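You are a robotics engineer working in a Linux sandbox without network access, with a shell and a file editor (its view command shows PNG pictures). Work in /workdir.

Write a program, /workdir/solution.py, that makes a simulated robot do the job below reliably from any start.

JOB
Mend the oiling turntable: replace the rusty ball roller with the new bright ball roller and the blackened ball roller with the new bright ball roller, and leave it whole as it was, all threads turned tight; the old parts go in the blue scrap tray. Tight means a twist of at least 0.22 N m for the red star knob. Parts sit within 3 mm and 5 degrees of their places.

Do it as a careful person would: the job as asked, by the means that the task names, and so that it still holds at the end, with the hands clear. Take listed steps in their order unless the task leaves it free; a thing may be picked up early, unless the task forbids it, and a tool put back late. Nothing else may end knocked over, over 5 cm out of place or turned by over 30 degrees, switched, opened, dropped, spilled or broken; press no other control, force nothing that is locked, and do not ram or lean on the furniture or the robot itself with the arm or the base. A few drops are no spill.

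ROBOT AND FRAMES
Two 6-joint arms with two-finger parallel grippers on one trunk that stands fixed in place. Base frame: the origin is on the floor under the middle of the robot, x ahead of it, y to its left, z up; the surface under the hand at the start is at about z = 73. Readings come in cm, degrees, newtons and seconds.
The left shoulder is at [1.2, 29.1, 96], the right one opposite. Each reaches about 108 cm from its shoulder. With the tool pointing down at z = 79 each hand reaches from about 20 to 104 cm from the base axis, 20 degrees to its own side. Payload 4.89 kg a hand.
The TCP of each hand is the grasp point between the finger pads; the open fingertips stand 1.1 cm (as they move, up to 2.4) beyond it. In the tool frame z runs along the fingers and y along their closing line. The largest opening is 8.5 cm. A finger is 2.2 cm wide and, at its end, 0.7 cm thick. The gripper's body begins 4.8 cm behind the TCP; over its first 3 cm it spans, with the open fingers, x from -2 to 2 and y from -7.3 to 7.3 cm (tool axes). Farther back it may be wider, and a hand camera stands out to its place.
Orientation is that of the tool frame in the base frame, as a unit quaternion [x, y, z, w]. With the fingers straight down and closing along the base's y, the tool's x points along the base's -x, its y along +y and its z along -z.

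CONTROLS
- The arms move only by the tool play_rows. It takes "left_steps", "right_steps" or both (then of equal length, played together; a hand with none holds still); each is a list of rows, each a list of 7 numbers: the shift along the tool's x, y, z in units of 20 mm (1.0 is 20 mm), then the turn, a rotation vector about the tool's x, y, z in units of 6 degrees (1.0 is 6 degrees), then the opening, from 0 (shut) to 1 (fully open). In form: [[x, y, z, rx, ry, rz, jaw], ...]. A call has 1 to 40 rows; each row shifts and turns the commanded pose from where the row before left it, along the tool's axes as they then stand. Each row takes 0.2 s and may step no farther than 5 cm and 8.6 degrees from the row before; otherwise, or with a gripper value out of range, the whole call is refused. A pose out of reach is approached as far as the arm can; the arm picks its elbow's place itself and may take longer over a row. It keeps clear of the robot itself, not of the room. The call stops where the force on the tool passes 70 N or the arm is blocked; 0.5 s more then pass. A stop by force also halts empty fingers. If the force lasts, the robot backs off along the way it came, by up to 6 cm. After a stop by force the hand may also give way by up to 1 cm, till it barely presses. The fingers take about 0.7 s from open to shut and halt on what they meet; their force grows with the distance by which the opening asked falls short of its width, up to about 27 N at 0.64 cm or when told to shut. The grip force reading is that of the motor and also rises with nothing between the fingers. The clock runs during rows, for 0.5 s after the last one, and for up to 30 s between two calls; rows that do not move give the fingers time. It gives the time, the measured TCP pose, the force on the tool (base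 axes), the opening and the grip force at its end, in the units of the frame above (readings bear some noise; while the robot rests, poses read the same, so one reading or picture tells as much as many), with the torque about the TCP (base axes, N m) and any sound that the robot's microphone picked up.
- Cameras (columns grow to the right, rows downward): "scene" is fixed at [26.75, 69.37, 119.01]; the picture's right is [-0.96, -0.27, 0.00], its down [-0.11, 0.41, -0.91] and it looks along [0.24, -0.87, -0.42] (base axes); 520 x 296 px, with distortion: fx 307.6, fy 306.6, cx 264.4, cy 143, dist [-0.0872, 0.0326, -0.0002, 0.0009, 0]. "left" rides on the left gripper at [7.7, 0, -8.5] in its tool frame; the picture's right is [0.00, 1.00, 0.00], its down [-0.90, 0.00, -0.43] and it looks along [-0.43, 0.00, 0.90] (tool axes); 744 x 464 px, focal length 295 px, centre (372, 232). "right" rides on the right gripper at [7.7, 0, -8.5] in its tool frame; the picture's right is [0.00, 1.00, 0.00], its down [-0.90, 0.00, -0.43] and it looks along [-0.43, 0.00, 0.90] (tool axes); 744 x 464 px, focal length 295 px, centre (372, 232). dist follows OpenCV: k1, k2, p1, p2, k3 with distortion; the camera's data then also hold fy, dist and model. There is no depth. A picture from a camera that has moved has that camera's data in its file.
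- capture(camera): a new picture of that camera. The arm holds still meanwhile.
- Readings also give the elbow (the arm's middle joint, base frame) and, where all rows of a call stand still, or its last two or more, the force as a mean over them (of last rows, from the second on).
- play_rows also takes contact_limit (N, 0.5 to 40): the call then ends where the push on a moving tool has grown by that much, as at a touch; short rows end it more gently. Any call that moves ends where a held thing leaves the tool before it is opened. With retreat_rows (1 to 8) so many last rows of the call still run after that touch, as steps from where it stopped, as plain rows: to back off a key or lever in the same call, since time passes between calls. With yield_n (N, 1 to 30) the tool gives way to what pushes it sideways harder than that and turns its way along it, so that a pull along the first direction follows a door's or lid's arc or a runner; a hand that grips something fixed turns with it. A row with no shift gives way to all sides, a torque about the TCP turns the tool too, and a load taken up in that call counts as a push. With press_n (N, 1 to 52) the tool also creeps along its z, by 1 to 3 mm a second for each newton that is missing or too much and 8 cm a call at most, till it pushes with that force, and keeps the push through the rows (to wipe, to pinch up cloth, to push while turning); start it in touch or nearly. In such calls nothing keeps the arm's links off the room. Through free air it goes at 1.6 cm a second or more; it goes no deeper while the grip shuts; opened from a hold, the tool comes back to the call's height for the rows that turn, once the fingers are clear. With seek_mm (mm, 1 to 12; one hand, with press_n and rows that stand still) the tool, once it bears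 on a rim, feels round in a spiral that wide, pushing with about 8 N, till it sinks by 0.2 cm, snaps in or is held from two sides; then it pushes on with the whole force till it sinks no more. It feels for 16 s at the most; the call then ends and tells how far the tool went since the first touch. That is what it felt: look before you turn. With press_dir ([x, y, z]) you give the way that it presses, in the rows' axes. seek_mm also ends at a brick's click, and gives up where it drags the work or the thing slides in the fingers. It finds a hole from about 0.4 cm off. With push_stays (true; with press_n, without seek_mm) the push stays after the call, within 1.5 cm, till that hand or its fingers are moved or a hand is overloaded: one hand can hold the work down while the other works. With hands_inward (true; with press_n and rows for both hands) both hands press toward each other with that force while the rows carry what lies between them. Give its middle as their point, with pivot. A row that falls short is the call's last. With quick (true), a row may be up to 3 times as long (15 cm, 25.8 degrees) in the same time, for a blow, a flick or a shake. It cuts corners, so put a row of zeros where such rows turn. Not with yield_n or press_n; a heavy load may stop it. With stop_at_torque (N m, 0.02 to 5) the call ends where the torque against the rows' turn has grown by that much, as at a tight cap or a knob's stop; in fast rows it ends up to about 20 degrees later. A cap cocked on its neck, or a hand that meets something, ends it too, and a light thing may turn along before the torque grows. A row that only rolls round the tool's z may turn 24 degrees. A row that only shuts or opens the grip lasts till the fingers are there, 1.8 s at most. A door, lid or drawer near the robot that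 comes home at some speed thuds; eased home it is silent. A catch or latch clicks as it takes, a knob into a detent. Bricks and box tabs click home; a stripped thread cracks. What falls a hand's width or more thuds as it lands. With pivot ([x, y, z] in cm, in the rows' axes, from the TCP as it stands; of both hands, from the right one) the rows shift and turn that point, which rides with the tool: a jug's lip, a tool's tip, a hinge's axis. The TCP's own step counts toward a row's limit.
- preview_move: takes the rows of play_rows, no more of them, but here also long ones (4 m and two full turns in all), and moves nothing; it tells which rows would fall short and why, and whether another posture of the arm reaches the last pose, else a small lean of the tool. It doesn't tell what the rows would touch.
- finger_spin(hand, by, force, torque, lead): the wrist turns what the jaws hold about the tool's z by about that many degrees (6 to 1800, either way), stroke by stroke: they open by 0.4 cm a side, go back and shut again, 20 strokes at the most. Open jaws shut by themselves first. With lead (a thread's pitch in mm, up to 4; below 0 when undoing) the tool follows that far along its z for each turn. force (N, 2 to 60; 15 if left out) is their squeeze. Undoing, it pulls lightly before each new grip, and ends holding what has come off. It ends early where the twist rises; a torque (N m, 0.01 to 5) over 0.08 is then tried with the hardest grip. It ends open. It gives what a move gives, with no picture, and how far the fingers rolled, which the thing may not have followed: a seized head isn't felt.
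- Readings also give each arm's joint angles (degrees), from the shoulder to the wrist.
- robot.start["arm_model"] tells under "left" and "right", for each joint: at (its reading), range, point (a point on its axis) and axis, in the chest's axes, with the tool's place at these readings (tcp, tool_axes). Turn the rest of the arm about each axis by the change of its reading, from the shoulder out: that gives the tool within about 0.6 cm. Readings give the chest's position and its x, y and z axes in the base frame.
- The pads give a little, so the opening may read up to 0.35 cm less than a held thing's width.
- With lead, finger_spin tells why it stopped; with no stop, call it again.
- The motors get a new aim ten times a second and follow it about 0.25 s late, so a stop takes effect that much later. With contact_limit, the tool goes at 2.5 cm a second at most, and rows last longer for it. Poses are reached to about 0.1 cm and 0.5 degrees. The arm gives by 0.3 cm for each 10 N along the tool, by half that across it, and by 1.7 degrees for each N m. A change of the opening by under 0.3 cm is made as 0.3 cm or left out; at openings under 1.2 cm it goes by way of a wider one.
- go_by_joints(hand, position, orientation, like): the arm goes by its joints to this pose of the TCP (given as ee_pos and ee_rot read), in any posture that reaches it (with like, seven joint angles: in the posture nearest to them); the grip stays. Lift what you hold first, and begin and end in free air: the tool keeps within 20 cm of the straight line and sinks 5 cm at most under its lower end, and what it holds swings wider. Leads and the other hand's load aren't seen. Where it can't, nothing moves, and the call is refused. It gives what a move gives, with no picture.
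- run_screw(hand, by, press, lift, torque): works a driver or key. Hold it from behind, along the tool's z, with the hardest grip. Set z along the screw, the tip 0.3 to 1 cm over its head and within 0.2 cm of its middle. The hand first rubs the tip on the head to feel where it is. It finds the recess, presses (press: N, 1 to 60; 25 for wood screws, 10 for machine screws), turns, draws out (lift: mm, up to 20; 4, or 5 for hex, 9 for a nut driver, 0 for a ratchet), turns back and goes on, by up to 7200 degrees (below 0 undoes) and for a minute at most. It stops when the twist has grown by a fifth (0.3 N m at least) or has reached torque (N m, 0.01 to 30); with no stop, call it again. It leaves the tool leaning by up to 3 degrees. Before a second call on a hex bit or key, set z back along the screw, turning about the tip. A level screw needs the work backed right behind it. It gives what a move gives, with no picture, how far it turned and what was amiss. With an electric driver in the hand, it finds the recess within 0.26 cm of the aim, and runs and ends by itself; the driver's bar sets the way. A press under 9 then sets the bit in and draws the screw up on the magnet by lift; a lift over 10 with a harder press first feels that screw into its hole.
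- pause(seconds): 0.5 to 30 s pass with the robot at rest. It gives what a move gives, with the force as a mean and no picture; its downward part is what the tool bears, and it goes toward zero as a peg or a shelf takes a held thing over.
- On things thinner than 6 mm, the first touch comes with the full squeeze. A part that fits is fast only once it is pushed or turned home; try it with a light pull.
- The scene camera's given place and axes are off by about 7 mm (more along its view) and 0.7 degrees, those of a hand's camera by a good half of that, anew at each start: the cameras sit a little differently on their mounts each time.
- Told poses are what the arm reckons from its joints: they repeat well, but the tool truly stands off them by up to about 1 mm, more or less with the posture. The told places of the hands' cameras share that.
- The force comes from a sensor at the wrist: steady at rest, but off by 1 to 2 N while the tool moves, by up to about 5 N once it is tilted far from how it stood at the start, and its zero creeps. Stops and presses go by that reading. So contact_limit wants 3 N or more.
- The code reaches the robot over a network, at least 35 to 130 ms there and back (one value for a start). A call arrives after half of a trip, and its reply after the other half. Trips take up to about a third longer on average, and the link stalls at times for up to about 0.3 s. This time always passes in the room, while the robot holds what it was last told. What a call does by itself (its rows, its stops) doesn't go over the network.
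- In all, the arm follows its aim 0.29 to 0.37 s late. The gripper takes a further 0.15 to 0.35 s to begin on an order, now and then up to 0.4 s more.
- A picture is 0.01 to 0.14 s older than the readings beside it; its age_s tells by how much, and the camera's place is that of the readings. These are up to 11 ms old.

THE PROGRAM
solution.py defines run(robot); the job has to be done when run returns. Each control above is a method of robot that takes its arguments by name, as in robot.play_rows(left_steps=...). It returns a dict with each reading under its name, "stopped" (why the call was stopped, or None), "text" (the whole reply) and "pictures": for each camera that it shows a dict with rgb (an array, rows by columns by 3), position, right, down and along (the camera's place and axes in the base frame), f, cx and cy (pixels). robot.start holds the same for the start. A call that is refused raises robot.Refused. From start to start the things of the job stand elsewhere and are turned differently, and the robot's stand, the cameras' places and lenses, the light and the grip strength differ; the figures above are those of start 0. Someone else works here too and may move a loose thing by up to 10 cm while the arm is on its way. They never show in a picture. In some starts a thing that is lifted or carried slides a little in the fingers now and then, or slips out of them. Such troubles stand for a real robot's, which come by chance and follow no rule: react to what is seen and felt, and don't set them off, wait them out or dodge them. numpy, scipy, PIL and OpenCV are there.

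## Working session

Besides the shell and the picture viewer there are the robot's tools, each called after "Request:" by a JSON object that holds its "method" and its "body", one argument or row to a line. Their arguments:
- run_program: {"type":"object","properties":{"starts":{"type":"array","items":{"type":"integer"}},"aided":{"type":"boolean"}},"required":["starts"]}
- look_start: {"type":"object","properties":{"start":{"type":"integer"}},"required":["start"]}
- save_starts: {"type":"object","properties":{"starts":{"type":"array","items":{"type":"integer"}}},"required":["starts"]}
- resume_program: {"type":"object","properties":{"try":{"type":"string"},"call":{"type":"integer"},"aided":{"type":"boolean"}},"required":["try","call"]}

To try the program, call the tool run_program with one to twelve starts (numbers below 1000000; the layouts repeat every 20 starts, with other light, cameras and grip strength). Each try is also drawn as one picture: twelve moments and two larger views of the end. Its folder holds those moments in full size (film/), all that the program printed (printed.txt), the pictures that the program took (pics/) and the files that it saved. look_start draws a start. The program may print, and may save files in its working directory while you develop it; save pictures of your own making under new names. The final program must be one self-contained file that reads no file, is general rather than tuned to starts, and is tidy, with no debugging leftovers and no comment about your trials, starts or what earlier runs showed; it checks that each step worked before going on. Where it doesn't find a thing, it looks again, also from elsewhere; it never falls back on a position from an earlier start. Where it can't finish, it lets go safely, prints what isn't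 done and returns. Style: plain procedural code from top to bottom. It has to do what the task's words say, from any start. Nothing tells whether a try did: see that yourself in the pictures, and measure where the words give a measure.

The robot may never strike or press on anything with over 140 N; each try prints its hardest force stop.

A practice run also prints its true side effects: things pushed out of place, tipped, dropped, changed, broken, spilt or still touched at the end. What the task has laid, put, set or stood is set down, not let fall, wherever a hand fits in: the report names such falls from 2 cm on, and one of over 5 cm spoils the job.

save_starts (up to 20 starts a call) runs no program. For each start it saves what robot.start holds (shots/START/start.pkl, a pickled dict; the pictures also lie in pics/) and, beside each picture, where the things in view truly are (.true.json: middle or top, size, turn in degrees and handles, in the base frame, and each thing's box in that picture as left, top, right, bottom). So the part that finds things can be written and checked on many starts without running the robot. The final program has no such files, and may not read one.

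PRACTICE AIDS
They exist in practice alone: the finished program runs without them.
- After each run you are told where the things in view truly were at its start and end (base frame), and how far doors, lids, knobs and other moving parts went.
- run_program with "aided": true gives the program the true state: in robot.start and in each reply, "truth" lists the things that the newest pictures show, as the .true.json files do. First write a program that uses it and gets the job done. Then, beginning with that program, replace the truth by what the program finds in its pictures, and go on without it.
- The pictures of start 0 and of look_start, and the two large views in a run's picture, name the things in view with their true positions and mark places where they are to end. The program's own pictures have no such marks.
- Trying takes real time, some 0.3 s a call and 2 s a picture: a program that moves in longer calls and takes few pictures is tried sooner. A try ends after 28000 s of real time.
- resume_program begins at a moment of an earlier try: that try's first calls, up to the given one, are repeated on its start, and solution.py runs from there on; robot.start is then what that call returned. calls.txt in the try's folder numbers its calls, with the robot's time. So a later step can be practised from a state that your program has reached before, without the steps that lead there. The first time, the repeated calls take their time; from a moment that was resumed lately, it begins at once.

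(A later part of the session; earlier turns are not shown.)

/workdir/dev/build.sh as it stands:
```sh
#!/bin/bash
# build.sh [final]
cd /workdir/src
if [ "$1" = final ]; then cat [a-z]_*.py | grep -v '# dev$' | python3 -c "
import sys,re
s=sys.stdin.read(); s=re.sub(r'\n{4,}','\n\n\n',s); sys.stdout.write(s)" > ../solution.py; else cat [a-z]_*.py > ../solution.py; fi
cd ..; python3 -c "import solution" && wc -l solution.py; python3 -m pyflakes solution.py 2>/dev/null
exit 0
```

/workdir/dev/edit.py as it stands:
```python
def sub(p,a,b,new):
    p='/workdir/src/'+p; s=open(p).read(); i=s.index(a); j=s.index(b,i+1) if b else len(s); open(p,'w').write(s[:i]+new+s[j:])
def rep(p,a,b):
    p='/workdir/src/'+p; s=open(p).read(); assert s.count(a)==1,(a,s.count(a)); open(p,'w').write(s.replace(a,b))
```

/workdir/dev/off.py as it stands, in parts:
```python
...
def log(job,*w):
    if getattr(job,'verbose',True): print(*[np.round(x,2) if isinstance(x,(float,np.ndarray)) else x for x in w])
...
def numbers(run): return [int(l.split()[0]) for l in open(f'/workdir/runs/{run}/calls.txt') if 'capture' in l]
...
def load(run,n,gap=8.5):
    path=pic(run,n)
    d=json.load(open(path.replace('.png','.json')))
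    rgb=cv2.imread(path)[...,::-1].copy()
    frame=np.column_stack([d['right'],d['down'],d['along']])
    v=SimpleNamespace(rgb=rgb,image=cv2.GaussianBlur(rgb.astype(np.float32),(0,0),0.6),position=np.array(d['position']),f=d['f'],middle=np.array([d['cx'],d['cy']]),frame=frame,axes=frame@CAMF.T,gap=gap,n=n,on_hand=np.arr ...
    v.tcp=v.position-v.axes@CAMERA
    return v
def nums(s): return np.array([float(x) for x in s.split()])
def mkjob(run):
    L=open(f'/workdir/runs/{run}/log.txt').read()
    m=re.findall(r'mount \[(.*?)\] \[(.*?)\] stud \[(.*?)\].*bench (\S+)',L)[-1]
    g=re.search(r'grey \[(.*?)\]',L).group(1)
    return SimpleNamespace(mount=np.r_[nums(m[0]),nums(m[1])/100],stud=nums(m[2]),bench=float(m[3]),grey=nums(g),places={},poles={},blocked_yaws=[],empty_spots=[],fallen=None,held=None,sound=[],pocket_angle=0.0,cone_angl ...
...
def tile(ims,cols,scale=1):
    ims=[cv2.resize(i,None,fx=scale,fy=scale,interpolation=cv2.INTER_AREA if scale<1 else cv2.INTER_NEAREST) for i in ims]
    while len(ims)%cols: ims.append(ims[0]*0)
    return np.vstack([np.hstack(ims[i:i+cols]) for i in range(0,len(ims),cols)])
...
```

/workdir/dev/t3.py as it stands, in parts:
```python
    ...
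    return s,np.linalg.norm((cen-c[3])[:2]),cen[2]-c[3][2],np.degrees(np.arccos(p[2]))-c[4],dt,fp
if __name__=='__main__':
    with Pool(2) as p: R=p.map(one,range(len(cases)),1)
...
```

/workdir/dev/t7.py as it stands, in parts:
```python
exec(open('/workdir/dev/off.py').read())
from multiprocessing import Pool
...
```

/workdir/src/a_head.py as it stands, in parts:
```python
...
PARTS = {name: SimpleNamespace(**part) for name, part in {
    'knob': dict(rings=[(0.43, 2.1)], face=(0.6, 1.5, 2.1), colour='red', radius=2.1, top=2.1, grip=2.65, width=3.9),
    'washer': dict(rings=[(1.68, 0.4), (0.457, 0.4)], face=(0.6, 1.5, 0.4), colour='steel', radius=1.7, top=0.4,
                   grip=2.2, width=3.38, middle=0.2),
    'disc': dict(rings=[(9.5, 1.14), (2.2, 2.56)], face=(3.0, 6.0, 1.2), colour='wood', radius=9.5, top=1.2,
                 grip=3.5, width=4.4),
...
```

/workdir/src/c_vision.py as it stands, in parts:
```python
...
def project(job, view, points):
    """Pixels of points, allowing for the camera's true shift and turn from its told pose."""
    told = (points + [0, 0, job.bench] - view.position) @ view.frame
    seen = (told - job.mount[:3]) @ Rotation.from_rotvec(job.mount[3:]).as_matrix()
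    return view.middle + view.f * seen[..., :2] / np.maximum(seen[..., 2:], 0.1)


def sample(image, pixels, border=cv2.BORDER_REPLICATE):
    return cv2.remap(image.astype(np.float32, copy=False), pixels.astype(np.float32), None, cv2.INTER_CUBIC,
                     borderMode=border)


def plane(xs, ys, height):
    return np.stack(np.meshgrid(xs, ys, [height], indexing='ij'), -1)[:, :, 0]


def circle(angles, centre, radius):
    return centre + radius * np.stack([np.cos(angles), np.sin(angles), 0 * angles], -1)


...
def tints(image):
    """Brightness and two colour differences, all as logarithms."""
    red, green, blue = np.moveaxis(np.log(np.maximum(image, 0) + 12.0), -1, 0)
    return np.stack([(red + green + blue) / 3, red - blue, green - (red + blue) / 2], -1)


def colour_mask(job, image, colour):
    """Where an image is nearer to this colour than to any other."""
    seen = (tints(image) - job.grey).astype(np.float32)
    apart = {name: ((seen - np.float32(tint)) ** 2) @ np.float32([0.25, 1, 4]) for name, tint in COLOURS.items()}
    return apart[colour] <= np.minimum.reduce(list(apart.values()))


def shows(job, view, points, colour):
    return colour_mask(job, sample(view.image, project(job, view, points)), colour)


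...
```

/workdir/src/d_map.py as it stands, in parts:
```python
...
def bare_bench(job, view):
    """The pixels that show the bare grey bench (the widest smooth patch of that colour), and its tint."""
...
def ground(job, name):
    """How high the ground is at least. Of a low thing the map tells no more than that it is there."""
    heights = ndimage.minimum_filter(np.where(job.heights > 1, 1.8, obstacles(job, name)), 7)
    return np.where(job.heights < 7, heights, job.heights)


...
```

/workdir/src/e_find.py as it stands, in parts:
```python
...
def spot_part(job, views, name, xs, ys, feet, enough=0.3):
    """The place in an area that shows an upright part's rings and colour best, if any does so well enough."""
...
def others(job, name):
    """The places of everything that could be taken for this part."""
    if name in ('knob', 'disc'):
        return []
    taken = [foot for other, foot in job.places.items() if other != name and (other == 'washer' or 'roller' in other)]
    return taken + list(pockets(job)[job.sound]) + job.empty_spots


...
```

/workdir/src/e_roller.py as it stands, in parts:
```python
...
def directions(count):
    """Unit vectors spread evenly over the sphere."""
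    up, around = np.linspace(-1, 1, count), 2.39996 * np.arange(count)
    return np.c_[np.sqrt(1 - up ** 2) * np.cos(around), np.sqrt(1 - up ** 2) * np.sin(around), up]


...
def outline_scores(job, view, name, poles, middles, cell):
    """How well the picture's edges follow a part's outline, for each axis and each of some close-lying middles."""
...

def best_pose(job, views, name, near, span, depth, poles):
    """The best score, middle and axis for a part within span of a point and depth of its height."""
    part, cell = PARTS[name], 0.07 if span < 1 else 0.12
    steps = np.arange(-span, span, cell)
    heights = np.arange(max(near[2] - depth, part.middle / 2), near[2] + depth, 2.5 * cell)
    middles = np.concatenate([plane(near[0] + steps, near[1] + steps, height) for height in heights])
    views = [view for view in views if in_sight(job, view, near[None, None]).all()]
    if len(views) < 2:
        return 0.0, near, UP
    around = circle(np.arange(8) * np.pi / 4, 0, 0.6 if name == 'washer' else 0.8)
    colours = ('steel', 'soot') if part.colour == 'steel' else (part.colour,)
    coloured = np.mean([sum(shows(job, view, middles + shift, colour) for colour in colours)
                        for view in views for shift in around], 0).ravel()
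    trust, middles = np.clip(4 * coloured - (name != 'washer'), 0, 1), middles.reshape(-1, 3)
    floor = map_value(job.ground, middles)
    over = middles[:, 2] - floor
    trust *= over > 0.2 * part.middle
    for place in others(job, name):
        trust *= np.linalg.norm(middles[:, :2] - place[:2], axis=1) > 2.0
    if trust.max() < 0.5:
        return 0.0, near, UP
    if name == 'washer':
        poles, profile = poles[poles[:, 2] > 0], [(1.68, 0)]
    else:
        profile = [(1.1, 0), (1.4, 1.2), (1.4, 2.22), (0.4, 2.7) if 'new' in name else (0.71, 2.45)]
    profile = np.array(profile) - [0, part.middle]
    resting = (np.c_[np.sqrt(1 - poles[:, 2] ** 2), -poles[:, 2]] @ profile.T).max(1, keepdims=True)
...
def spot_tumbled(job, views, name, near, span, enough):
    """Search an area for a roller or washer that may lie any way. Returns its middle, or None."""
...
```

Request:
{"method": "resume_program", "body": {
  "try": "036_start231",
  "call": 349,
  "aided": true
}}

```text
start 231: the program ran to its end; ended at 546 s after 49 calls; force stops 0; side effects: none; picture: runs/039_start231/film.png
truly, at the start (base frame, cm): turntable base middle [53.7, -7.4, 77.6], turned -86.0 degrees; bright ball roller middle [43.7, -25.9, 75.0], turned -92.0 degrees; bright ball roller middle [36.7, -31.5, 74.4], turned -116.0 degrees; turntable disc middle [53.7, -7.4, 80.8], turned -86.0 degrees; brass bush middle [53.7, -7.4, 78.3], turned -86.0 degrees; wide washer middle [53.7, -7.4, 81.1], turned -86.0 degrees; red star knob middle [53.7, -7.4, 82.4], turned -86.0 degrees; turn scrap top [40.9, 16.6, 73.4], turned -92.0 degrees; wax brush middle [43.5, -39.5, 78.3], turned -90.0 degrees; yellow duster middle [62.0, -46.3, 75.8], its own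 corners [[59.4, -43.5, 73.9], [62.6, -54.3, 73.7], [61.2, -43.4, 78.1], [63.3, -37.4, 76.5]], 18% lying open; spare roller holder middle [43.5, -28.7, 73.9], turned -92.0 degrees; red stain bottle middle [43.5, -46.7, 77.0], turned -90.0 degrees; blue scrap tray middle [40.9, 16.6, 74.5], turned -92.0 degrees; black stain bottle middle [36.0, -43.1, 77.0], turned -90.0 degrees; cork block middle [43.5, -53.9, 76.5], turned -90.0 degrees; pale drawer middle [38.5, -5.0, 77.4], turned -83.0 degrees
truly, at the end (base frame, cm): turntable base middle [53.7, -7.4, 77.6], turned -86.0 degrees; turntable disc middle [53.6, -7.4, 80.8], turned -85.0 degrees; brass bush middle [53.6, -7.4, 78.3], turned -86.0 degrees; wide washer middle [52.7, 3.5, 74.5], turned 14.0 degrees; red star knob middle [56.0, -24.8, 74.0], turned -71.0 degrees; rusty ball roller middle [40.9, 18.8, 74.8], turned -6.0 degrees; blackened ball roller middle [40.9, 14.3, 74.8], turned -176.0 degrees; turn scrap top [41.0, 16.6, 73.4], turned -92.0 degrees; blue scrap tray middle [41.0, 16.6, 74.5], turned -92.0 degrees; pale drawer middle [38.5, -5.0, 77.4], turned -83.0 degrees; turntable leaflet middle [85.2, -9.5, 86.3], turned -97.0 degrees; spare roller holder middle [43.5, -28.7, 73.9], turned -92.0 degrees
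```

```bash
cd /workdir && grep "LEAN\|TRUE\|touched" runs/039_start231/log.txt | cut -c1-220; bash dev/scene.sh 036_start231 cone 90 60 shots
```

```text
 492.4 #360 touched -0.02 p [ 37.95 -15.61   2.1 ] F [-0.5, 1.2, 0.9] Tz 0.01 gap 5.04 gf 0.5 J7 89.3 stopped in row 15 (left hand): the force on the tool changed by as muc
 517.2 #370 LEAN base [52.72  3.34  1.55] 0.12 p [52.56  5.42  2.65] F [-0.3, 2.5, -0.5] Tz 0.04 gap 3.25 gf 40.7 J7 106.7 stopped in row 9 (left hand): the force on the tool changed by as much
 541.8 #393 TRUE T [52.7, 3.5, 74.5] y14.0 t59
 546.2 #398 TRUE T [52.7, 3.5, 74.5] y14.0 t59
ok
```

Request:
{"method": "resume_program", "body": {
  "try": "036_start231",
  "call": 349,
  "aided": true
}}

```text
start 231: the program ran to its end; ended at 542 s after 48 calls; force stops 0; side effects: none; picture: runs/040_start231/film.png
truly, at the start (base frame, cm): turntable base middle [53.7, -7.4, 77.6], turned -86.0 degrees; bright ball roller middle [43.7, -25.9, 75.0], turned -92.0 degrees; bright ball roller middle [36.7, -31.5, 74.4], turned -116.0 degrees; turntable disc middle [53.7, -7.4, 80.8], turned -86.0 degrees; brass bush middle [53.7, -7.4, 78.3], turned -86.0 degrees; wide washer middle [53.7, -7.4, 81.1], turned -86.0 degrees; red star knob middle [53.7, -7.4, 82.4], turned -86.0 degrees; turn scrap top [40.9, 16.6, 73.4], turned -92.0 degrees; wax brush middle [43.5, -39.5, 78.3], turned -90.0 degrees; yellow duster middle [62.0, -46.3, 75.8], its own corners [[59.4, -43.5, 73.9], [62.6, -54.3, 73.7], [61.2, -43.4, 78.1], [63.3, -37.4, 76.5]], 18% lying open; spare roller holder middle [43.5, -28.7, 73.9], turned -92.0 degrees; red stain bottle middle [43.5, -46.7, 77.0], turned -90.0 degrees; blue scrap tray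 middle [40.9, 16.6, 74.5], turned -92.0 degrees; black stain bottle middle [36.0, -43.1, 77.0], turned -90.0 degrees; cork block middle [43.5, -53.9, 76.5], turned -90.0 degrees; pale drawer middle [38.5, -5.0, 77.4], turned -83.0 degrees
truly, at the end (base frame, cm): turntable base middle [53.7, -7.4, 77.6], turned -86.0 degrees; turntable disc middle [53.6, -7.5, 80.8], turned -86.0 degrees; brass bush middle [53.7, -7.5, 78.3], turned -85.0 degrees; wide washer middle [59.5, 4.1, 73.2], turned -68.0 degrees; red star knob middle [56.0, -24.8, 74.0], turned -71.0 degrees; rusty ball roller middle [40.9, 18.8, 74.8], turned -6.0 degrees; blackened ball roller middle [40.9, 14.3, 74.8], turned -176.0 degrees; turn scrap top [41.0, 16.6, 73.4], turned -92.0 degrees; blue scrap tray middle [41.0, 16.6, 74.5], turned -92.0 degrees; pale drawer middle [38.5, -5.0, 77.4], turned -83.0 degrees; turntable leaflet middle [85.2, -9.5, 86.3], turned -97.0 degrees; spare roller holder middle [43.5, -28.7, 73.9], turned -92.0 degrees
```

```bash
cd /workdir && grep "LEAN\|TRUE\|touched" runs/040_start231/log.txt | cut -c1-220; bash dev/scene.sh 036_start231 hub 90 35 shots
```

```text
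 492.4 #360 touched -0.02 p [ 37.96 -15.61   2.1 ] F [-0.4, 0.9, 0.8] Tz 0.01 gap 5.04 gf 0.3 J7 89.3 stopped in row 15 (left hand): the force on the tool changed by as muc
 513.2 #369 LEAN cone [56.87  0.91  7.05] 0.8 p [56.87  3.07  8.83] F [-0.6, 2.5, 0.3] Tz 0.09 gap 3.35 gf 40.7 J7 100.1 stopped in row 29 (left hand): the force on the tool changed by as muc
 537.5 #392 TRUE T [59.5, 4.1, 73.2] y-68.0 t180
 541.9 #397 TRUE T [59.5, 4.1, 73.2] y-68.0 t180
ok
```

Request:
{"method": "resume_program", "body": {
  "try": "036_start231",
  "call": 349,
  "aided": true
}}

```text
start 231: the program ran to its end; ended at 539 s after 48 calls; force stops 0; side effects: none; picture: runs/041_start231/film.png
truly, at the start (base frame, cm): turntable base middle [53.7, -7.4, 77.6], turned -86.0 degrees; bright ball roller middle [43.7, -25.9, 75.0], turned -92.0 degrees; bright ball roller middle [36.7, -31.5, 74.4], turned -116.0 degrees; turntable disc middle [53.7, -7.4, 80.8], turned -86.0 degrees; brass bush middle [53.7, -7.4, 78.3], turned -86.0 degrees; wide washer middle [53.7, -7.4, 81.1], turned -86.0 degrees; red star knob middle [53.7, -7.4, 82.4], turned -86.0 degrees; turn scrap top [40.9, 16.6, 73.4], turned -92.0 degrees; wax brush middle [43.5, -39.5, 78.3], turned -90.0 degrees; yellow duster middle [62.0, -46.3, 75.8], its own corners [[59.4, -43.5, 73.9], [62.6, -54.3, 73.7], [61.2, -43.4, 78.1], [63.3, -37.4, 76.5]], 18% lying open; spare roller holder middle [43.5, -28.7, 73.9], turned -92.0 degrees; red stain bottle middle [43.5, -46.7, 77.0], turned -90.0 degrees; blue scrap tray middle [40.9, 16.6, 74.5], turned -92.0 degrees; black stain bottle middle [36.0, -43.1, 77.0], turned -90.0 degrees; cork block middle [43.5, -53.9, 76.5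], turned -90.0 degrees; pale drawer middle [38.5, -5.0, 77.4], turned -83.0 degrees
truly, at the end (base frame, cm): turntable base middle [53.7, -7.4, 77.6], turned -86.0 degrees; turntable disc middle [53.8, -7.3, 80.8], turned -87.0 degrees; brass bush middle [53.7, -7.3, 78.3], turned -83.0 degrees; wide washer middle [53.9, -3.9, 79.5], turned 4.0 degrees; red star knob middle [56.0, -24.8, 74.0], turned -71.0 degrees; rusty ball roller middle [40.9, 18.8, 74.8], turned -6.0 degrees; blackened ball roller middle [40.9, 14.3, 74.8], turned -176.0 degrees; turn scrap top [41.0, 16.6, 73.4], turned -92.0 degrees; pale drawer middle [38.5, -5.0, 77.4], turned -83.0 degrees; blue scrap tray middle [41.0, 16.6, 74.5], turned -92.0 degrees; turntable leaflet middle [85.2, -9.5, 86.3], turned -97.0 degrees; spare roller holder middle [43.5, -28.7, 73.9], turned -92.0 degrees; wax brush middle [43.5, -39.5, 78.3], turned -90.0 degrees
```

```bash
cd /workdir && grep "LEAN\|TRUE\|touched" runs/041_start231/log.txt | cut -c1-220
```

```text
 492.0 #360 touched -0.01 p [ 37.99 -15.56   2.11] F [-0.7, 1.3, 0.8] Tz 0.02 gap 5.04 gf 0.0 J7 89.3 stopped in row 13 (left hand): the force on the tool changed by as muc
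 511.1 #369 LEAN hub [53.66 -4.58  6.56] 0.43 p [53.71 -3.08  8.77] F [-0.5, 0.5, -0.4] Tz 0.07 gap 3.35 gf 40.7 J7 113.6 stopped in row 29 (left hand): the force on the tool changed by as muc
 534.4 #392 TRUE T [53.9, -3.9, 79.5] y4.0 t28
 538.9 #397 TRUE T [53.9, -3.9, 79.5] y4.0 t28
```

```bash
cd /workdir && bash dev/scene.sh 036_start236 conein 100 60 shots
```

```text
ok
```

Request:
{"method": "resume_program", "body": {
  "try": "036_start236",
  "call": 340,
  "aided": true
}}

```text
start 236: the program ran to its end; ended at 577 s after 48 calls; force stops 0; side effects: none; picture: runs/042_start236/film.png
truly, at the start (base frame, cm): turntable base middle [50.1, -17.2, 77.6], turned -91.0 degrees; bright ball roller middle [27.2, -20.1, 74.4], turned 32.0 degrees; bright ball roller middle [47.9, -23.6, 75.9], turned -91.0 degrees; bright ball roller middle [26.6, -28.2, 74.4], turned 116.0 degrees; turntable disc middle [50.1, -17.2, 80.8], turned -91.0 degrees; brass bush middle [50.1, -17.2, 78.3], turned -91.0 degrees; wide washer middle [50.1, -17.2, 81.1], turned -91.0 degrees; red star knob middle [50.1, -17.2, 82.4], turned -91.0 degrees; turn scrap top [39.7, 7.4, 73.4], turned 1.0 degrees; wax brush middle [33.5, -39.5, 78.3], turned -90.0 degrees; yellow duster middle [52.0, -46.4, 75.8], its own corners [[49.4, -43.5, 73.9], [52.6, -54.3, 73.7], [51.2, -43.4, 78.1], [53.3, -37.4, 76.5]], 18% lying open; red stain bottle middle [33.5, -46.7, 77.0], turned -90.0 degrees; cork block middle [33.5, -53.9, 76.5], turned -90.0 degrees; black stain bottle middle [26.0, -43.1, 77.0], turned -90.0 degrees; spare roller holder middle [34.1, -28.9, 73.9], turned -95.0 degrees; finishing box middle [51.0, -55.5, 75.0], turned -90.0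 degrees
truly, at the end (base frame, cm): turntable base middle [50.1, -17.2, 77.6], turned -91.0 degrees; bright ball roller middle [47.9, -23.6, 75.9], turned -91.0 degrees; turntable disc middle [50.1, -17.2, 80.8], turned -92.0 degrees; brass bush middle [50.1, -17.1, 78.3], turned -92.0 degrees; wide washer middle [53.5, -22.1, 80.0], turned 45.0 degrees; red star knob middle [55.3, 0.7, 74.0], turned -65.0 degrees; rusty ball roller middle [41.9, 7.5, 74.8], turned -91.0 degrees; blackened ball roller middle [37.5, 7.5, 74.8], turned -101.0 degrees; turn scrap top [39.7, 7.4, 73.4], turned 1.0 degrees; turntable leaflet middle [75.7, -4.5, 86.3], turned -94.0 degrees; spare roller holder middle [34.1, -28.9, 73.9], turned -95.0 degrees; pale drawer middle [28.5, -5.0, 77.4], turned -83.0 degrees; blue scrap tray middle [39.7, 7.4, 74.5], turned 1.0 degrees; yellow duster middle [52.0, -46.4, 75.8], its own corners [[49.4, -43.5, 73.9], [52.6, -54.3, 73.7], [51.2, -43.4, 78.1], [53.3, -37.4, 76.5]], 18% lying open; wax brush middle [33.5, -39.5, 78.3], turned -90.0 degrees; red stain bottle middle [33.5, -46.7, 77.0], turned -90.0 degrees
```

```bash
cd /workdir && grep "LEAN\|TRUE\|touched" runs/042_*/log.txt | cut -c1-120; bash dev/scene.sh 036_start234 tray 90 55 shots
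```

```text
 521.8 #351 touched -0.04 p [38.5  -4.72  2.09] F [0.2, 0.5, 0.8] Tz 0.02 gap 5.0 gf 0.1 J7 -98.1 stopped in row 14 (lef
 545.0 #360 LEAN conein [ 53.46 -22.26   7.05] 0.88 p [ 53.11 -20.25   9.01] F [1.2, -1.9, 1.7] Tz -0.11 gap 3.25 gf 42.
 572.1 #383 TRUE T [53.5, -22.1, 80.0] y45.0 t57
 577.1 #388 TRUE T [53.5, -22.1, 80.0] y45.0 t57
ok
```

Request:
{"method": "resume_program", "body": {
  "try": "036_start234",
  "call": 410,
  "aided": true
}}

```text
start 234: the program crashed; ended at 582 s after 24 calls; force stops 0; side effects: none; picture: runs/043_start234/film.png
truly, at the start (base frame, cm): turntable base middle [43.3, -5.2, 77.6], turned -88.0 degrees; bright ball roller middle [26.7, -27.8, 75.0], turned -78.0 degrees; bright ball roller middle [36.2, -24.6, 74.4], turned -70.0 degrees; turntable disc middle [43.3, -5.2, 80.8], turned -88.0 degrees; brass bush middle [43.3, -5.2, 78.3], turned -88.0 degrees; wide washer middle [43.3, -5.2, 81.1], turned -88.0 degrees; red star knob middle [43.3, -5.2, 82.4], turned -88.0 degrees; yellow duster middle [52.0, -46.4, 75.8], its own corners [[49.4, -43.5, 73.9], [52.6, -54.3, 73.7], [51.2, -43.4, 78.1], [53.3, -37.4, 76.5]], 18% lying open; wax brush middle [33.5, -39.5, 78.3], turned -90.0 degrees; red stain bottle middle [33.5, -46.7, 77.0], turned -90.0 degrees; spare roller holder middle [27.3, -30.6, 73.9], turned -78.0 degrees; turntable leaflet middle [66.0, -4.0, 86.3], turned -89.0 degrees; folded green t-shirt middle [66.8, 48.6, 75.9], turned -89.0 degrees; black stain bottle middle [26.0, -43.1, 77.0], turned -90.0 degrees; finishing box leaflet middle [74.4, -54.5, 86.3], turned -90.0 degrees; cork block middle [33.5, -53.9, 76.5], turned -90.0 degrees
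truly, at the end (base frame, cm): turntable base middle [43.3, -5.2, 77.6], turned -88.0 degrees; bright ball roller middle [41.4, -11.7, 75.9], turned -88.0 degrees; turntable disc middle [43.3, -5.3, 80.8], turned -88.0 degrees; brass bush middle [43.3, -5.2, 78.3], turned -88.0 degrees; wide washer middle [33.9, 26.5, 73.2], turned 14.0 degrees; red star knob middle [30.0, -16.8, 74.0], turned -68.0 degrees; rusty ball roller middle [35.4, 21.0, 74.8], turned -18.0 degrees; blackened ball roller middle [36.7, 16.8, 74.8], turned -168.0 degrees; turn scrap top [36.2, 18.6, 73.4], turned -74.0 degrees; blue scrap tray middle [36.2, 18.6, 74.5], turned -74.0 degrees; green t-shirt middle [33.2, 52.3, 77.4], its own corners (two of the hem, then the upper outer ends) [[23.8, 51.5, 73.4], [34.2, 54.2, 73.2], [25.1, 39.4, 74.2], [26.3, 58.2, 73.1]], the middle of its top edge [44.2, 49.1, 73.4], 12% lying open; pale drawer middle [28.5, -5.0, 77.4], turned -83.0 degrees; folded green t-shirt middle [66.9, 48.6, 75.9], turned -89.0 degrees; folded green t-shirt middle [68.6, 49.1, 73.9], turned -91.0 degrees
Traceback (most recent call last):
  File "solution.py", line 1555, in run
    dev_lean(job, *SCENE)
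    ~~~~~~~~^^^^^^^^^^^^^
  File "solution.py", line 114, in dev_lean
    set_opening(job, 4.3); move(job, tcp(job) - 3 * axes(job)[:, 2], 1.0); rise(job, 20); turn_to(job, job.yaw, 0.0); move(job, tcp(job))  # dev
                                                                           ~~~~^^^^^^^^^
  File "solution.py", line 245, in rise
    go(job, np.r_[tcp(job)[:2], height], 1.5 if job.held else 3.0)
    ~~^^^^^^^^^^^^^^^^^^^^^^^^^^^^^^^^^^^^^^^^^^^^^^^^^^^^^^^^^^^^
  File "solution.py", line 208, in go
    raise Mishap('the hand did not get where it was sent')
<run_path>.Mishap: the hand did not get where it was sent
```

```bash
cd /workdir && grep "LEAN\|TRUE\|touched" runs/043_*/log.txt | cut -c1-120
```

```text
 557.0 #420 touched -0.03 p [ 48.8  -22.03   2.09] F [-1.2, 0.1, 1.3] Tz 0.0 gap 5.02 gf 0.6 J7 56.2 stopped in row 14 (
 577.5 #430 LEAN tray [33.86 26.27  1.48] 11.84 p [33.32 28.19 14.59] F [0.1, -3.7, -1.0] Tz 0.15 gap 3.23 gf 24.2 J7 40
```

```bash
cd /workdir && cat > dev/t8.py <<'EOF'
exec(open('/workdir/dev/off.py').read())
import pickle
def getjob(run,k):
    j=SimpleNamespace(**pickle.load(open(f'/workdir/runs/{run}/job{k}.pkl','rb'))); j.verbose=True; return j
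def case(run):
    if run=='035_start231':
        job=getjob('036_start231',2); job.places['washer']=np.array([45,-11,0.]); job.ground=ground(job,'washer')
        return job,[[load(run,n) for n in ns] for ns in ((372,374),(377,379),(382,384),(377,379),(368,370))],np.array([45.3,-9.5,7.1])
    d,sets=pickle.load(open(f'/workdir/runs/{run}/scene.pkl','rb')); job=SimpleNamespace(**d); job.verbose=True; job.ground=ground(job,'washer')
    for vs in sets:
        for v in vs: v.image=v.image.astype(np.float32)
    t=re.findall(r'TRUE T \[(.*?)\]',open(f'/workdir/runs/{run}/log.txt').read())[-1]
    return job,sets,nums(t.replace(',',' '))-[0,0,73]
RUNS=['035_start231','039_start231','041_start231','042_start236']
if __name__=='__main__':
    ims=[]
    for run in RUNS:
        job,sets,T=case(run); a=[];b=[]
        for vs in sets[:4]:
            for v in vs:
                x,y=project(job,v,T).astype(int)+100
                st=colour_mask(job,v.image,'steel'); so=colour_mask(job,v.image,'soot'); bare=bare_bench(job,v)[0]
                m=np.dstack([st*255,so*255,bare*255]).astype(np.uint8)
                for src,l in ((np.clip(v.image,0,255).astype(np.uint8),a),(m,b)):
                    l.append(cv2.resize(cv2.copyMakeBorder(src,100,100,100,100,cv2.BORDER_CONSTANT)[y-45:y+45,x-45:x+45],(160,160)))
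        ims+=a+b
    cv2.imwrite('/tmp/w.png',tile(ims,8)[...,::-1])
EOF
python3 dev/t8.py
```

```text
(no output)
```

View /tmp/w.png

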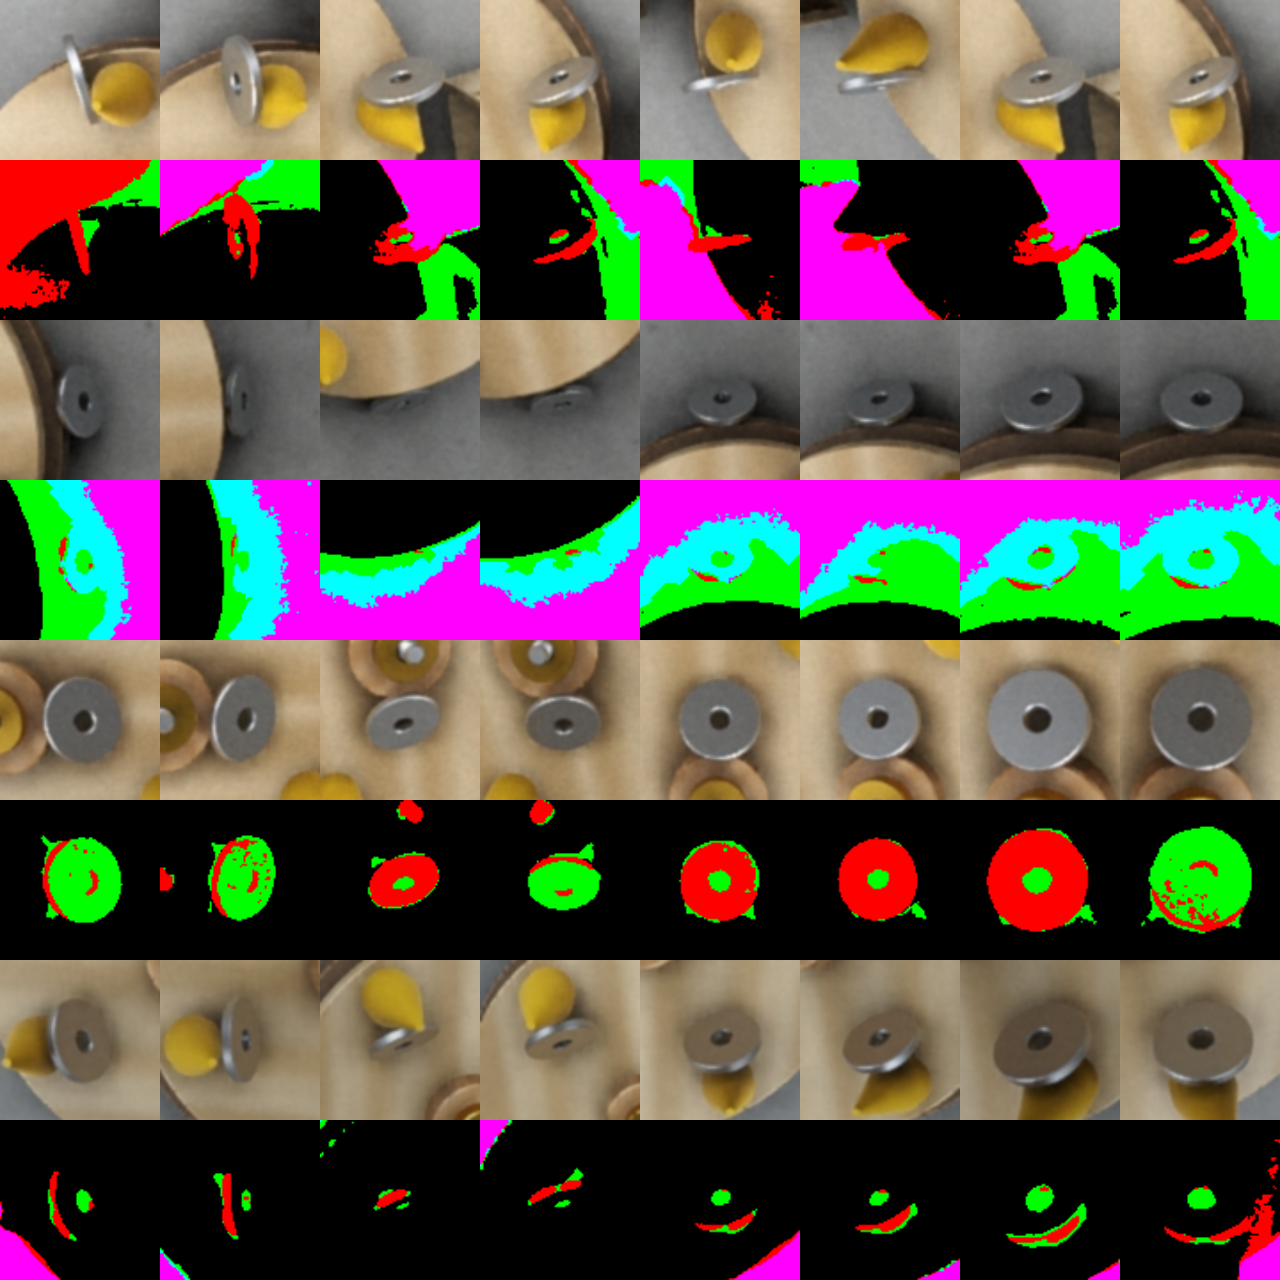

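```bash
cd /workdir && python3 - <<'EOF'
exec(open('/workdir/dev/edit.py').read())
rep('e_roller.py', 'def best_pose(', '''def likeness(job, view, name, middles):
    """How much a picture suggests a part at some places: a roller by its colour, the shiny washer by its hole."""
    if name == 'washer':
        shifts = np.vstack([np.zeros(3), circle(np.arange(12) * np.pi / 6, 0, 0.65)])
        light = [tints(sample(view.image, project(job, view, middles + shift)))[..., 0] for shift in shifts]
        return np.clip(6 * (np.min(light[1:], 0) - light[0]), 0, 1.2)
    colours = ('steel', 'soot') if 'new' in name else (PARTS[name].colour,)
    return 4 * np.mean([sum(shows(job, view, middles + shift, colour) for colour in colours)
                        for shift in circle(np.arange(8) * np.pi / 4, 0, 0.8)], 0) - 1


def best_pose(''')
sub('e_roller.py', "    around = circle(np.arange(8) * np.pi / 4, 0, 0.6", "    floor = map_value", """    trust = np.clip(np.mean([likeness(job, view, name, middles) for view in views], 0), 0, 1).ravel()
    middles = middles.reshape(-1, 3)
""")
EOF
cat > dev/t9.py <<'EOF'
__name__='x'
exec(open('/workdir/dev/t8.py').read())
for run in RUNS:
    job,sets,T=case(run); print('==',run,T)
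    for vs in sets[:3]:
        t=time.time(); m=spot_tumbled(job,vs,'washer',job.places['washer'],14,0.05); print('    ->',m,'OK' if m is not None and np.linalg.norm(m-T)<1.2 else 'bad',round(time.time()-t))
    vs=sets[3]+sets[4]; m=T+[.3,.3,.3]
    for span in (1.4,0.6):
        s,m,p=best_pose(job,vs,'washer',m,span,span,directions(1000))
    print('  pose',round(s,3),(m-T).round(2),p.round(2),'tilt',np.degrees(np.arccos(p[2])).round())
    for vs in sets[3:5]:
        xs,ys=(v+np.arange(-2,2,0.08) for v in T[:2])
        spot_part(job,vs,'washer',xs,ys,T[2]+np.arange(-1.8,0.7,0.3))
EOF
python3 dev/t9.py
```

```text
== 035_start231 [45.3 -9.5  7.1]
   rough [(0.14, [53.5, -7.0, 7.9]), (0.12, [45.3, -9.4, 5.9]), (0.13, [52.6, -7.3, 6.9]), (0.1, [44.1, -8.0, 1.5])]
    -> [53.5  -6.97  7.95] bad 4
   rough [(0.15, [45.4, -9.6, 7.4]), (0.19, [52.9, -17.2, 1.9]), (0.17, [51.1, -16.7, 4.9]), (0.16, [51.1, -16.6, 6.6])]
    -> [ 52.9  -17.23   1.9 ] bad 5
   rough [(0.12, [53.9, -7.0, 7.3]), (0.15, [54.2, -24.2, 3.0]), (0.12, [44.5, -10.0, 1.5]), (0.09, [44.8, -9.5, 5.6])]
    -> [ 54.2   -24.23    2.975] bad 5
  pose 0.11 [-0.06 -0.11  0.2 ] [ 0.24 -0.89  0.38] tilt 68.0
   spot washer [45.22 -9.58  6.5 ] score 0.15
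   spot washer [ 47.22 -10.94   7.7 ] score 0.08
== 039_start231 [52.7  3.5  1.5]
   rough [(0.19, [52.7, 3.6, 1.4]), (0.18, [52.6, 3.6, 1.3]), (0.14, [53.9, -7.1, 8.0]), (0.12, [54.4, 2.9, 1.5])]
    -> [52.66375859  3.58916397  1.4       ] OK 5
   rough [(0.16, [54.5, 3.0, 1.9]), (0.12, [53.7, -6.2, 6.6]), (0.09, [53.4, 2.0, 7.0]), (0.1, [52.4, 3.7, 1.6])]
    -> [54.46375859  2.98916397  1.875     ] bad 5
   rough [(0.2, [52.8, 3.5, 1.8]), (0.19, [52.8, 3.5, 1.6]), (0.13, [53.8, -7.2, 7.8]), (0.13, [53.7, -6.0, 7.7])]
    -> [52.82375859  3.48916397  1.75      ] OK 5
  pose 0.243 [ 0.01 -0.01  0.03] [-0.05  0.84  0.55] tilt 57.0
   spot washer [52.14  4.3   0.  ] score 0.02
   spot washer [50.94  5.34 -0.3 ] score 0.03
== 041_start231 [53.9 -3.9  6.5]
   rough [(0.35, [53.8, -3.9, 6.5]), (0.35, [53.9, -3.9, 6.4]), (0.35, [53.9, -3.8, 6.4]), (0.35, [53.9, -3.9, 6.4])]
    -> [53.85416905 -3.88360138  6.375     ] OK 5
   rough [(0.31, [53.9, -3.8, 6.3]), (0.31, [53.9, -3.8, 6.3]), (0.31, [53.9, -3.9, 6.3]), (0.31, [53.9, -3.9, 6.4])]
    -> [53.85416905 -3.87360138  6.325     ] OK 5
   rough [(0.4, [53.8, -3.8, 6.5]), (0.39, [53.9, -3.9, 6.6]), (0.4, [53.8, -3.9, 6.6]), (0.4, [53.9, -3.9, 6.6])]
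    -> [53.84416905 -3.82360138  6.5       ] OK 5
  pose 0.413 [-0.06  0.01  0.02] [-0.04  0.55  0.84] tilt 33.0
   spot washer [53.82 -3.82  6.2 ] score 0.4
   spot washer [53.82 -3.82  6.2 ] score 0.38
== 042_start236 [ 53.5 -22.1   7. ]
   rough [(0.25, [53.5, -22.1, 7.3]), (0.26, [53.5, -22.1, 7.3]), (0.08, [62.9, -20.8, 9.1]), (0.09, [54.3, -24.0, 5.1])]
    -> [ 53.5362975  -22.14192959   7.275     ] OK 4
   rough [(0.14, [53.5, -22.2, 7.5]), (0.14, [53.5, -22.0, 7.1]), (0.08, [64.7, -33.0, 4.6]), (0.12, [48.0, -26.4, 1.8])]
    -> [ 53.5362975  -22.17192959   7.5       ] OK 4
   rough [(0.26, [53.5, -22.2, 7.1]), (0.26, [53.6, -22.1, 7.0]), (0.09, [65.6, -33.1, 1.4]), (0.09, [51.1, -16.9, 9.5])]
    -> [ 53.5362975  -22.18192959   7.1       ] OK 4
  pose 0.286 [0.01 0.01 0.02] [-0.15  0.79  0.59] tilt 54.0
   spot washer [ 55.18 -24.1    7.6 ] score 0.02
   spot washer [ 55.26 -24.1    7.6 ] score 0.06
```

```bash
cd /workdir && cat > dev/t10.py <<'EOF'
__name__='x'
exec(open('/workdir/dev/t8.py').read())
def detail(job,vs,near,span=0.7):
    poles=directions(1000); poles=poles[poles[:,2]>0]; cell=0.07
    steps=np.arange(-span,span,cell)
    mid=np.concatenate([plane(near[0]+steps,near[1]+steps,h) for h in np.arange(near[2]-span,near[2]+span,0.17)])
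    L=np.array([likeness(job,v,'washer',mid).ravel() for v in vs]); mid=mid.reshape(-1,3)
    S=np.array([outline_scores(job,v,'washer',poles,mid,cell) for v in vs])
    tot=S.mean(0)*np.clip(L.mean(0),0,1)
    i,j=np.unravel_index(tot.argmax(),tot.shape)
    eye=[(v.position-[0,0,73]-mid[j]) for v in vs]
    print('  ',mid[j].round(1),poles[i].round(2),'tot',tot.max().round(2),'S',S[:,i,j].round(2),'L',L[:,j].round(1),'facing',np.array([e@poles[i]/np.linalg.norm(e) for e in eye]).round(1))
for run in RUNS:
    job,sets,T=case(run); print('==',run,T); vs=sets[0]+sets[1]+sets[2]
    detail(job,vs,T); detail(job,vs,job.stud+[0,0,7.6])
    t=time.time(); print(spot_tumbled(job,vs,'washer',job.places['washer'],14,0.05),time.time()-t)
EOF
python3 dev/t10.py
```

```text
== 035_start231 [45.3 -9.5  7.1]
   [45.2 -9.6  6.9] [ 0.21 -0.94  0.27] tot 0.09 S [0.24 0.18 0.11 0.12 0.15 0.13] L [0.  1.2 1.2 1.2 0.  0. ] facing [0.  0.4 0.5 0.4 0.1 0.1]
   [53.5 -7.   7.7] [0.35 0.16 0.92] tot 0.1 S [0.12 0.13 0.1  0.15 0.09 0.03] L [1.2 1.2 0.  1.2 1.2 1.2] facing [0.7 0.7 0.8 0.6 0.8 1. ]
   rough [(0.1, [53.5, -7.0, 7.7]), (0.07, [45.2, -9.6, 6.9]), (0.06, [52.6, -7.3, 7.1]), (0.06, [44.1, -5.5, 4.0])]
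[53.53 -6.99  7.7 ] 8.960030794143677
== 039_start231 [52.7  3.5  1.5]
   [52.7  3.6  1.7] [-0.08  0.75  0.66] tot 0.14 S [0.21 0.1  0.1  0.12 0.17 0.16] L [1.2 1.2 0.  1.2 1.2 1.2] facing [0.8 0.5 0.4 0.5 0.7 0.7]
   [53.8 -7.   8.1] [ 0.19 -0.32  0.93] tot 0.08 S [ 0.09  0.13 -0.07  0.15  0.09  0.11] L [1.2 1.2 1.2 1.2 1.2 1.2] facing [0.6 0.8 0.9 0.8 0.6 0.7]
   rough [(0.14, [52.7, 3.7, 1.5]), (0.13, [52.7, 3.7, 1.5]), (0.08, [53.8, -7.0, 8.2]), (0.08, [54.4, 3.0, 1.7])]
[52.68375859  3.65916397  1.525     ] 10.439388990402222
== 041_start231 [53.9 -3.9  6.5]
   [53.8 -3.8  6.5] [-0.04  0.55  0.84] tot 0.34 S [0.37 0.33 0.22 0.32 0.39 0.4 ] L [1.2 1.2 1.2 1.2 1.2 1.2] facing [0.9 0.7 0.6 0.7 0.9 0.8]
   [53.5 -6.9  8.1] [-0.24 -0.41  0.88] tot 0.09 S [0.04 0.11 0.15 0.12 0.06 0.05] L [1.2 1.2 0.  1.2 1.2 1.2] facing [0.8 0.9 0.9 1.  0.8 0.6]
   rough [(0.33, [53.9, -3.8, 6.3]), (0.35, [53.9, -3.9, 6.6]), (0.34, [53.9, -3.9, 6.5]), (0.35, [53.9, -3.9, 6.4])]
[53.85416905 -3.88360138  6.45      ] 9.787149429321289
== 042_start236 [ 53.5 -22.1   7. ]
   [ 53.5 -22.1   7.2] [-0.15  0.79  0.59] tot 0.22 S [0.3  0.22 0.15 0.17 0.26 0.23] L [1.2 1.1 0.  1.2 1.2 1.2] facing [0.7 0.4 0.3 0.4 0.7 0.6]
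   [ 49.6 -16.7   6.9] [ 0.12 -0.93  0.34] tot 0.04 S [0.06 0.16 0.09 0.12 0.05 0.09] L [0.  1.2 0.  0.  0.  1.1] facing [0.4 0.7 0.7 0.7 0.4 0.4]
   rough [(0.21, [53.5, -22.1, 7.1]), (0.21, [53.5, -22.1, 7.1]), (0.06, [57.0, -24.0, 4.5]), (0.0, [46.5, -34.3, 2.9])]
[ 53.5362975  -22.07192959   7.1       ] 7.679799795150757
```

```bash
cd /workdir && python3 - <<'EOF'
exec(open('/workdir/dev/edit.py').read())
rep('e_roller.py', "return np.clip(6 * (np.min(light[1:], 0) - light[0]), 0, 1.2)", "return np.clip(10 * (np.min(light[1:], 0) - light[0]), 0, 2)  # half of the pictures may miss the hole")
rep('e_roller.py', "    for place in others(job, name):\n", "    for place in others(job, name) + ([job.stud, job.places['knob']] if name == 'washer' else []):\n")
EOF
cat > dev/t10.py <<'EOF'
__name__='x'
exec(open('/workdir/dev/t8.py').read())
for run in RUNS:
    job,sets,T=case(run); print('==',run,T); vs=sets[0]+sets[1]+sets[2]
    t=time.time(); print(spot_tumbled(job,vs,'washer',job.places['washer'],14,0.05),time.time()-t)
    vs=sets[3]+sets[4]; m=T+[.3,.3,.3]
    for span in (1.4,0.6):
        s,m,p=best_pose(job,vs,'washer',m,span,span,directions(1000))
    print('  pose',round(s,3),(m-T).round(2),p.round(2),'tilt',np.degrees(np.arccos(p[2])).round())
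    job.empty_spots=[T]; print(' ghosts in the four close views'); spot_tumbled(job,vs,'washer',T,14,0.05)
    print(' ghosts in six'); spot_tumbled(job,sets[0]+sets[1]+sets[2],'washer',T,14,0.05)
job,sets,T=case(RUNS[0]); run=RUNS[0]
vs=[load(run,n) for n in numbers(run) if 386<n<406]; t=time.time()
print(spot_tumbled(job,vs,'washer',np.array([45,-5]),40,0.08),time.time()-t)
EOF
python3 dev/t10.py
```

```text
== 035_start231 [45.3 -9.5  7.1]
   rough [(0.11, [45.2, -9.6, 6.9]), (0.1, [44.1, -5.5, 4.0]), (0.07, [45.0, -8.7, 9.3]), (0.09, [45.0, -9.4, 5.7])]
[45.25 -9.56  6.9 ] 12.440263748168945
  pose 0.119 [-0.18  0.13 -0.7 ] [ 0.16 -0.88  0.45] tilt 64.0
 ghosts in the four close views
   rough [(0.12, [44.1, -5.8, 4.4]), (0.11, [50.7, -16.6, 4.4]), (0.1, [44.1, -5.7, 5.8]), (0.09, [36.6, -2.0, 1.5])]
 ghosts in six
   rough [(0.1, [44.1, -5.5, 4.0]), (0.06, [44.4, -4.6, 4.9]), (0.04, [48.0, -0.2, 6.9]), (0.09, [53.1, -22.1, 5.8])]
== 039_start231 [52.7  3.5  1.5]
   rough [(0.17, [52.7, 3.4, 1.6]), (0.17, [52.7, 3.5, 1.5]), (0.09, [54.4, 3.0, 1.5]), (0.06, [54.0, -5.2, 5.9])]
[52.68375859  3.45916397  1.45      ] 10.903380632400513
  pose 0.233 [ 0.01 -0.04  0.03] [-0.12  0.87  0.48] tilt 61.0
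 ghosts in the four close views
   rough [(0.1, [45.0, 10.2, 4.1]), (0.11, [41.9, -3.0, 6.6]), (0.11, [44.7, -3.7, 4.6]), (0.11, [45.2, -2.6, 6.7])]
 ghosts in six
   rough [(0.08, [54.7, 2.9, 1.7]), (0.07, [42.8, 12.6, 5.5]), (0.06, [41.0, -5.2, 7.2]), (0.08, [51.1, 2.0, 4.9])]
== 041_start231 [53.9 -3.9  6.5]
   rough [(0.33, [53.9, -3.8, 6.3]), (0.35, [53.9, -3.9, 6.6]), (0.34, [53.9, -3.9, 6.5]), (0.35, [53.9, -3.9, 6.4])]
[53.85416905 -3.88360138  6.45      ] 13.568204402923584
  pose 0.413 [-0.06  0.01  0.02] [-0.04  0.55  0.84] tilt 33.0
 ghosts in the four close views
   rough [(0.11, [55.5, 2.4, 1.8]), (0.11, [43.7, -1.7, 7.3]), (0.07, [46.1, -15.9, 9.9]), (0.11, [51.7, 2.2, 4.2])]
 ghosts in six
   rough [(0.06, [45.6, -5.5, 8.5]), (0.09, [43.6, 6.9, 5.0]), (0.05, [55.1, -5.5, 7.1]), (0.05, [41.9, -6.9, 7.5])]
== 042_start236 [ 53.5 -22.1   7. ]
   rough [(0.24, [53.5, -22.2, 7.1]), (0.22, [53.5, -22.1, 7.1]), (0.08, [65.7, -33.4, 1.0]), (0.09, [64.9, -18.5, 5.0])]
[ 53.5362975  -22.18192959   7.1       ] 11.550775051116943
  pose 0.309 [ 0.06 -0.06  0.07] [-0.15  0.79  0.59] tilt 54.0
 ghosts in the four close views
   rough [(0.09, [64.7, -10.7, 1.4]), (0.07, [60.4, -10.9, 7.8]), (0.09, [40.8, -21.2, 8.6]), (0.1, [54.1, -24.1, 6.5])]
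 ghosts in six
   rough [(0.08, [65.6, -33.4, 1.0]), (0.09, [57.0, -24.0, 4.6]), (0.08, [64.9, -18.5, 5.0]), (0.08, [56.4, -24.4, 6.6])]
   rough [(0.11, [18.5, -30.2, 1.8]), (0.04, [25.4, 17.0, 2.4]), (0.12, [45.5, -9.5, 7.1]), (0.1, [54.0, -24.8, 2.3])]
[45.49 -9.53  7.1 ] 57.20195460319519
```

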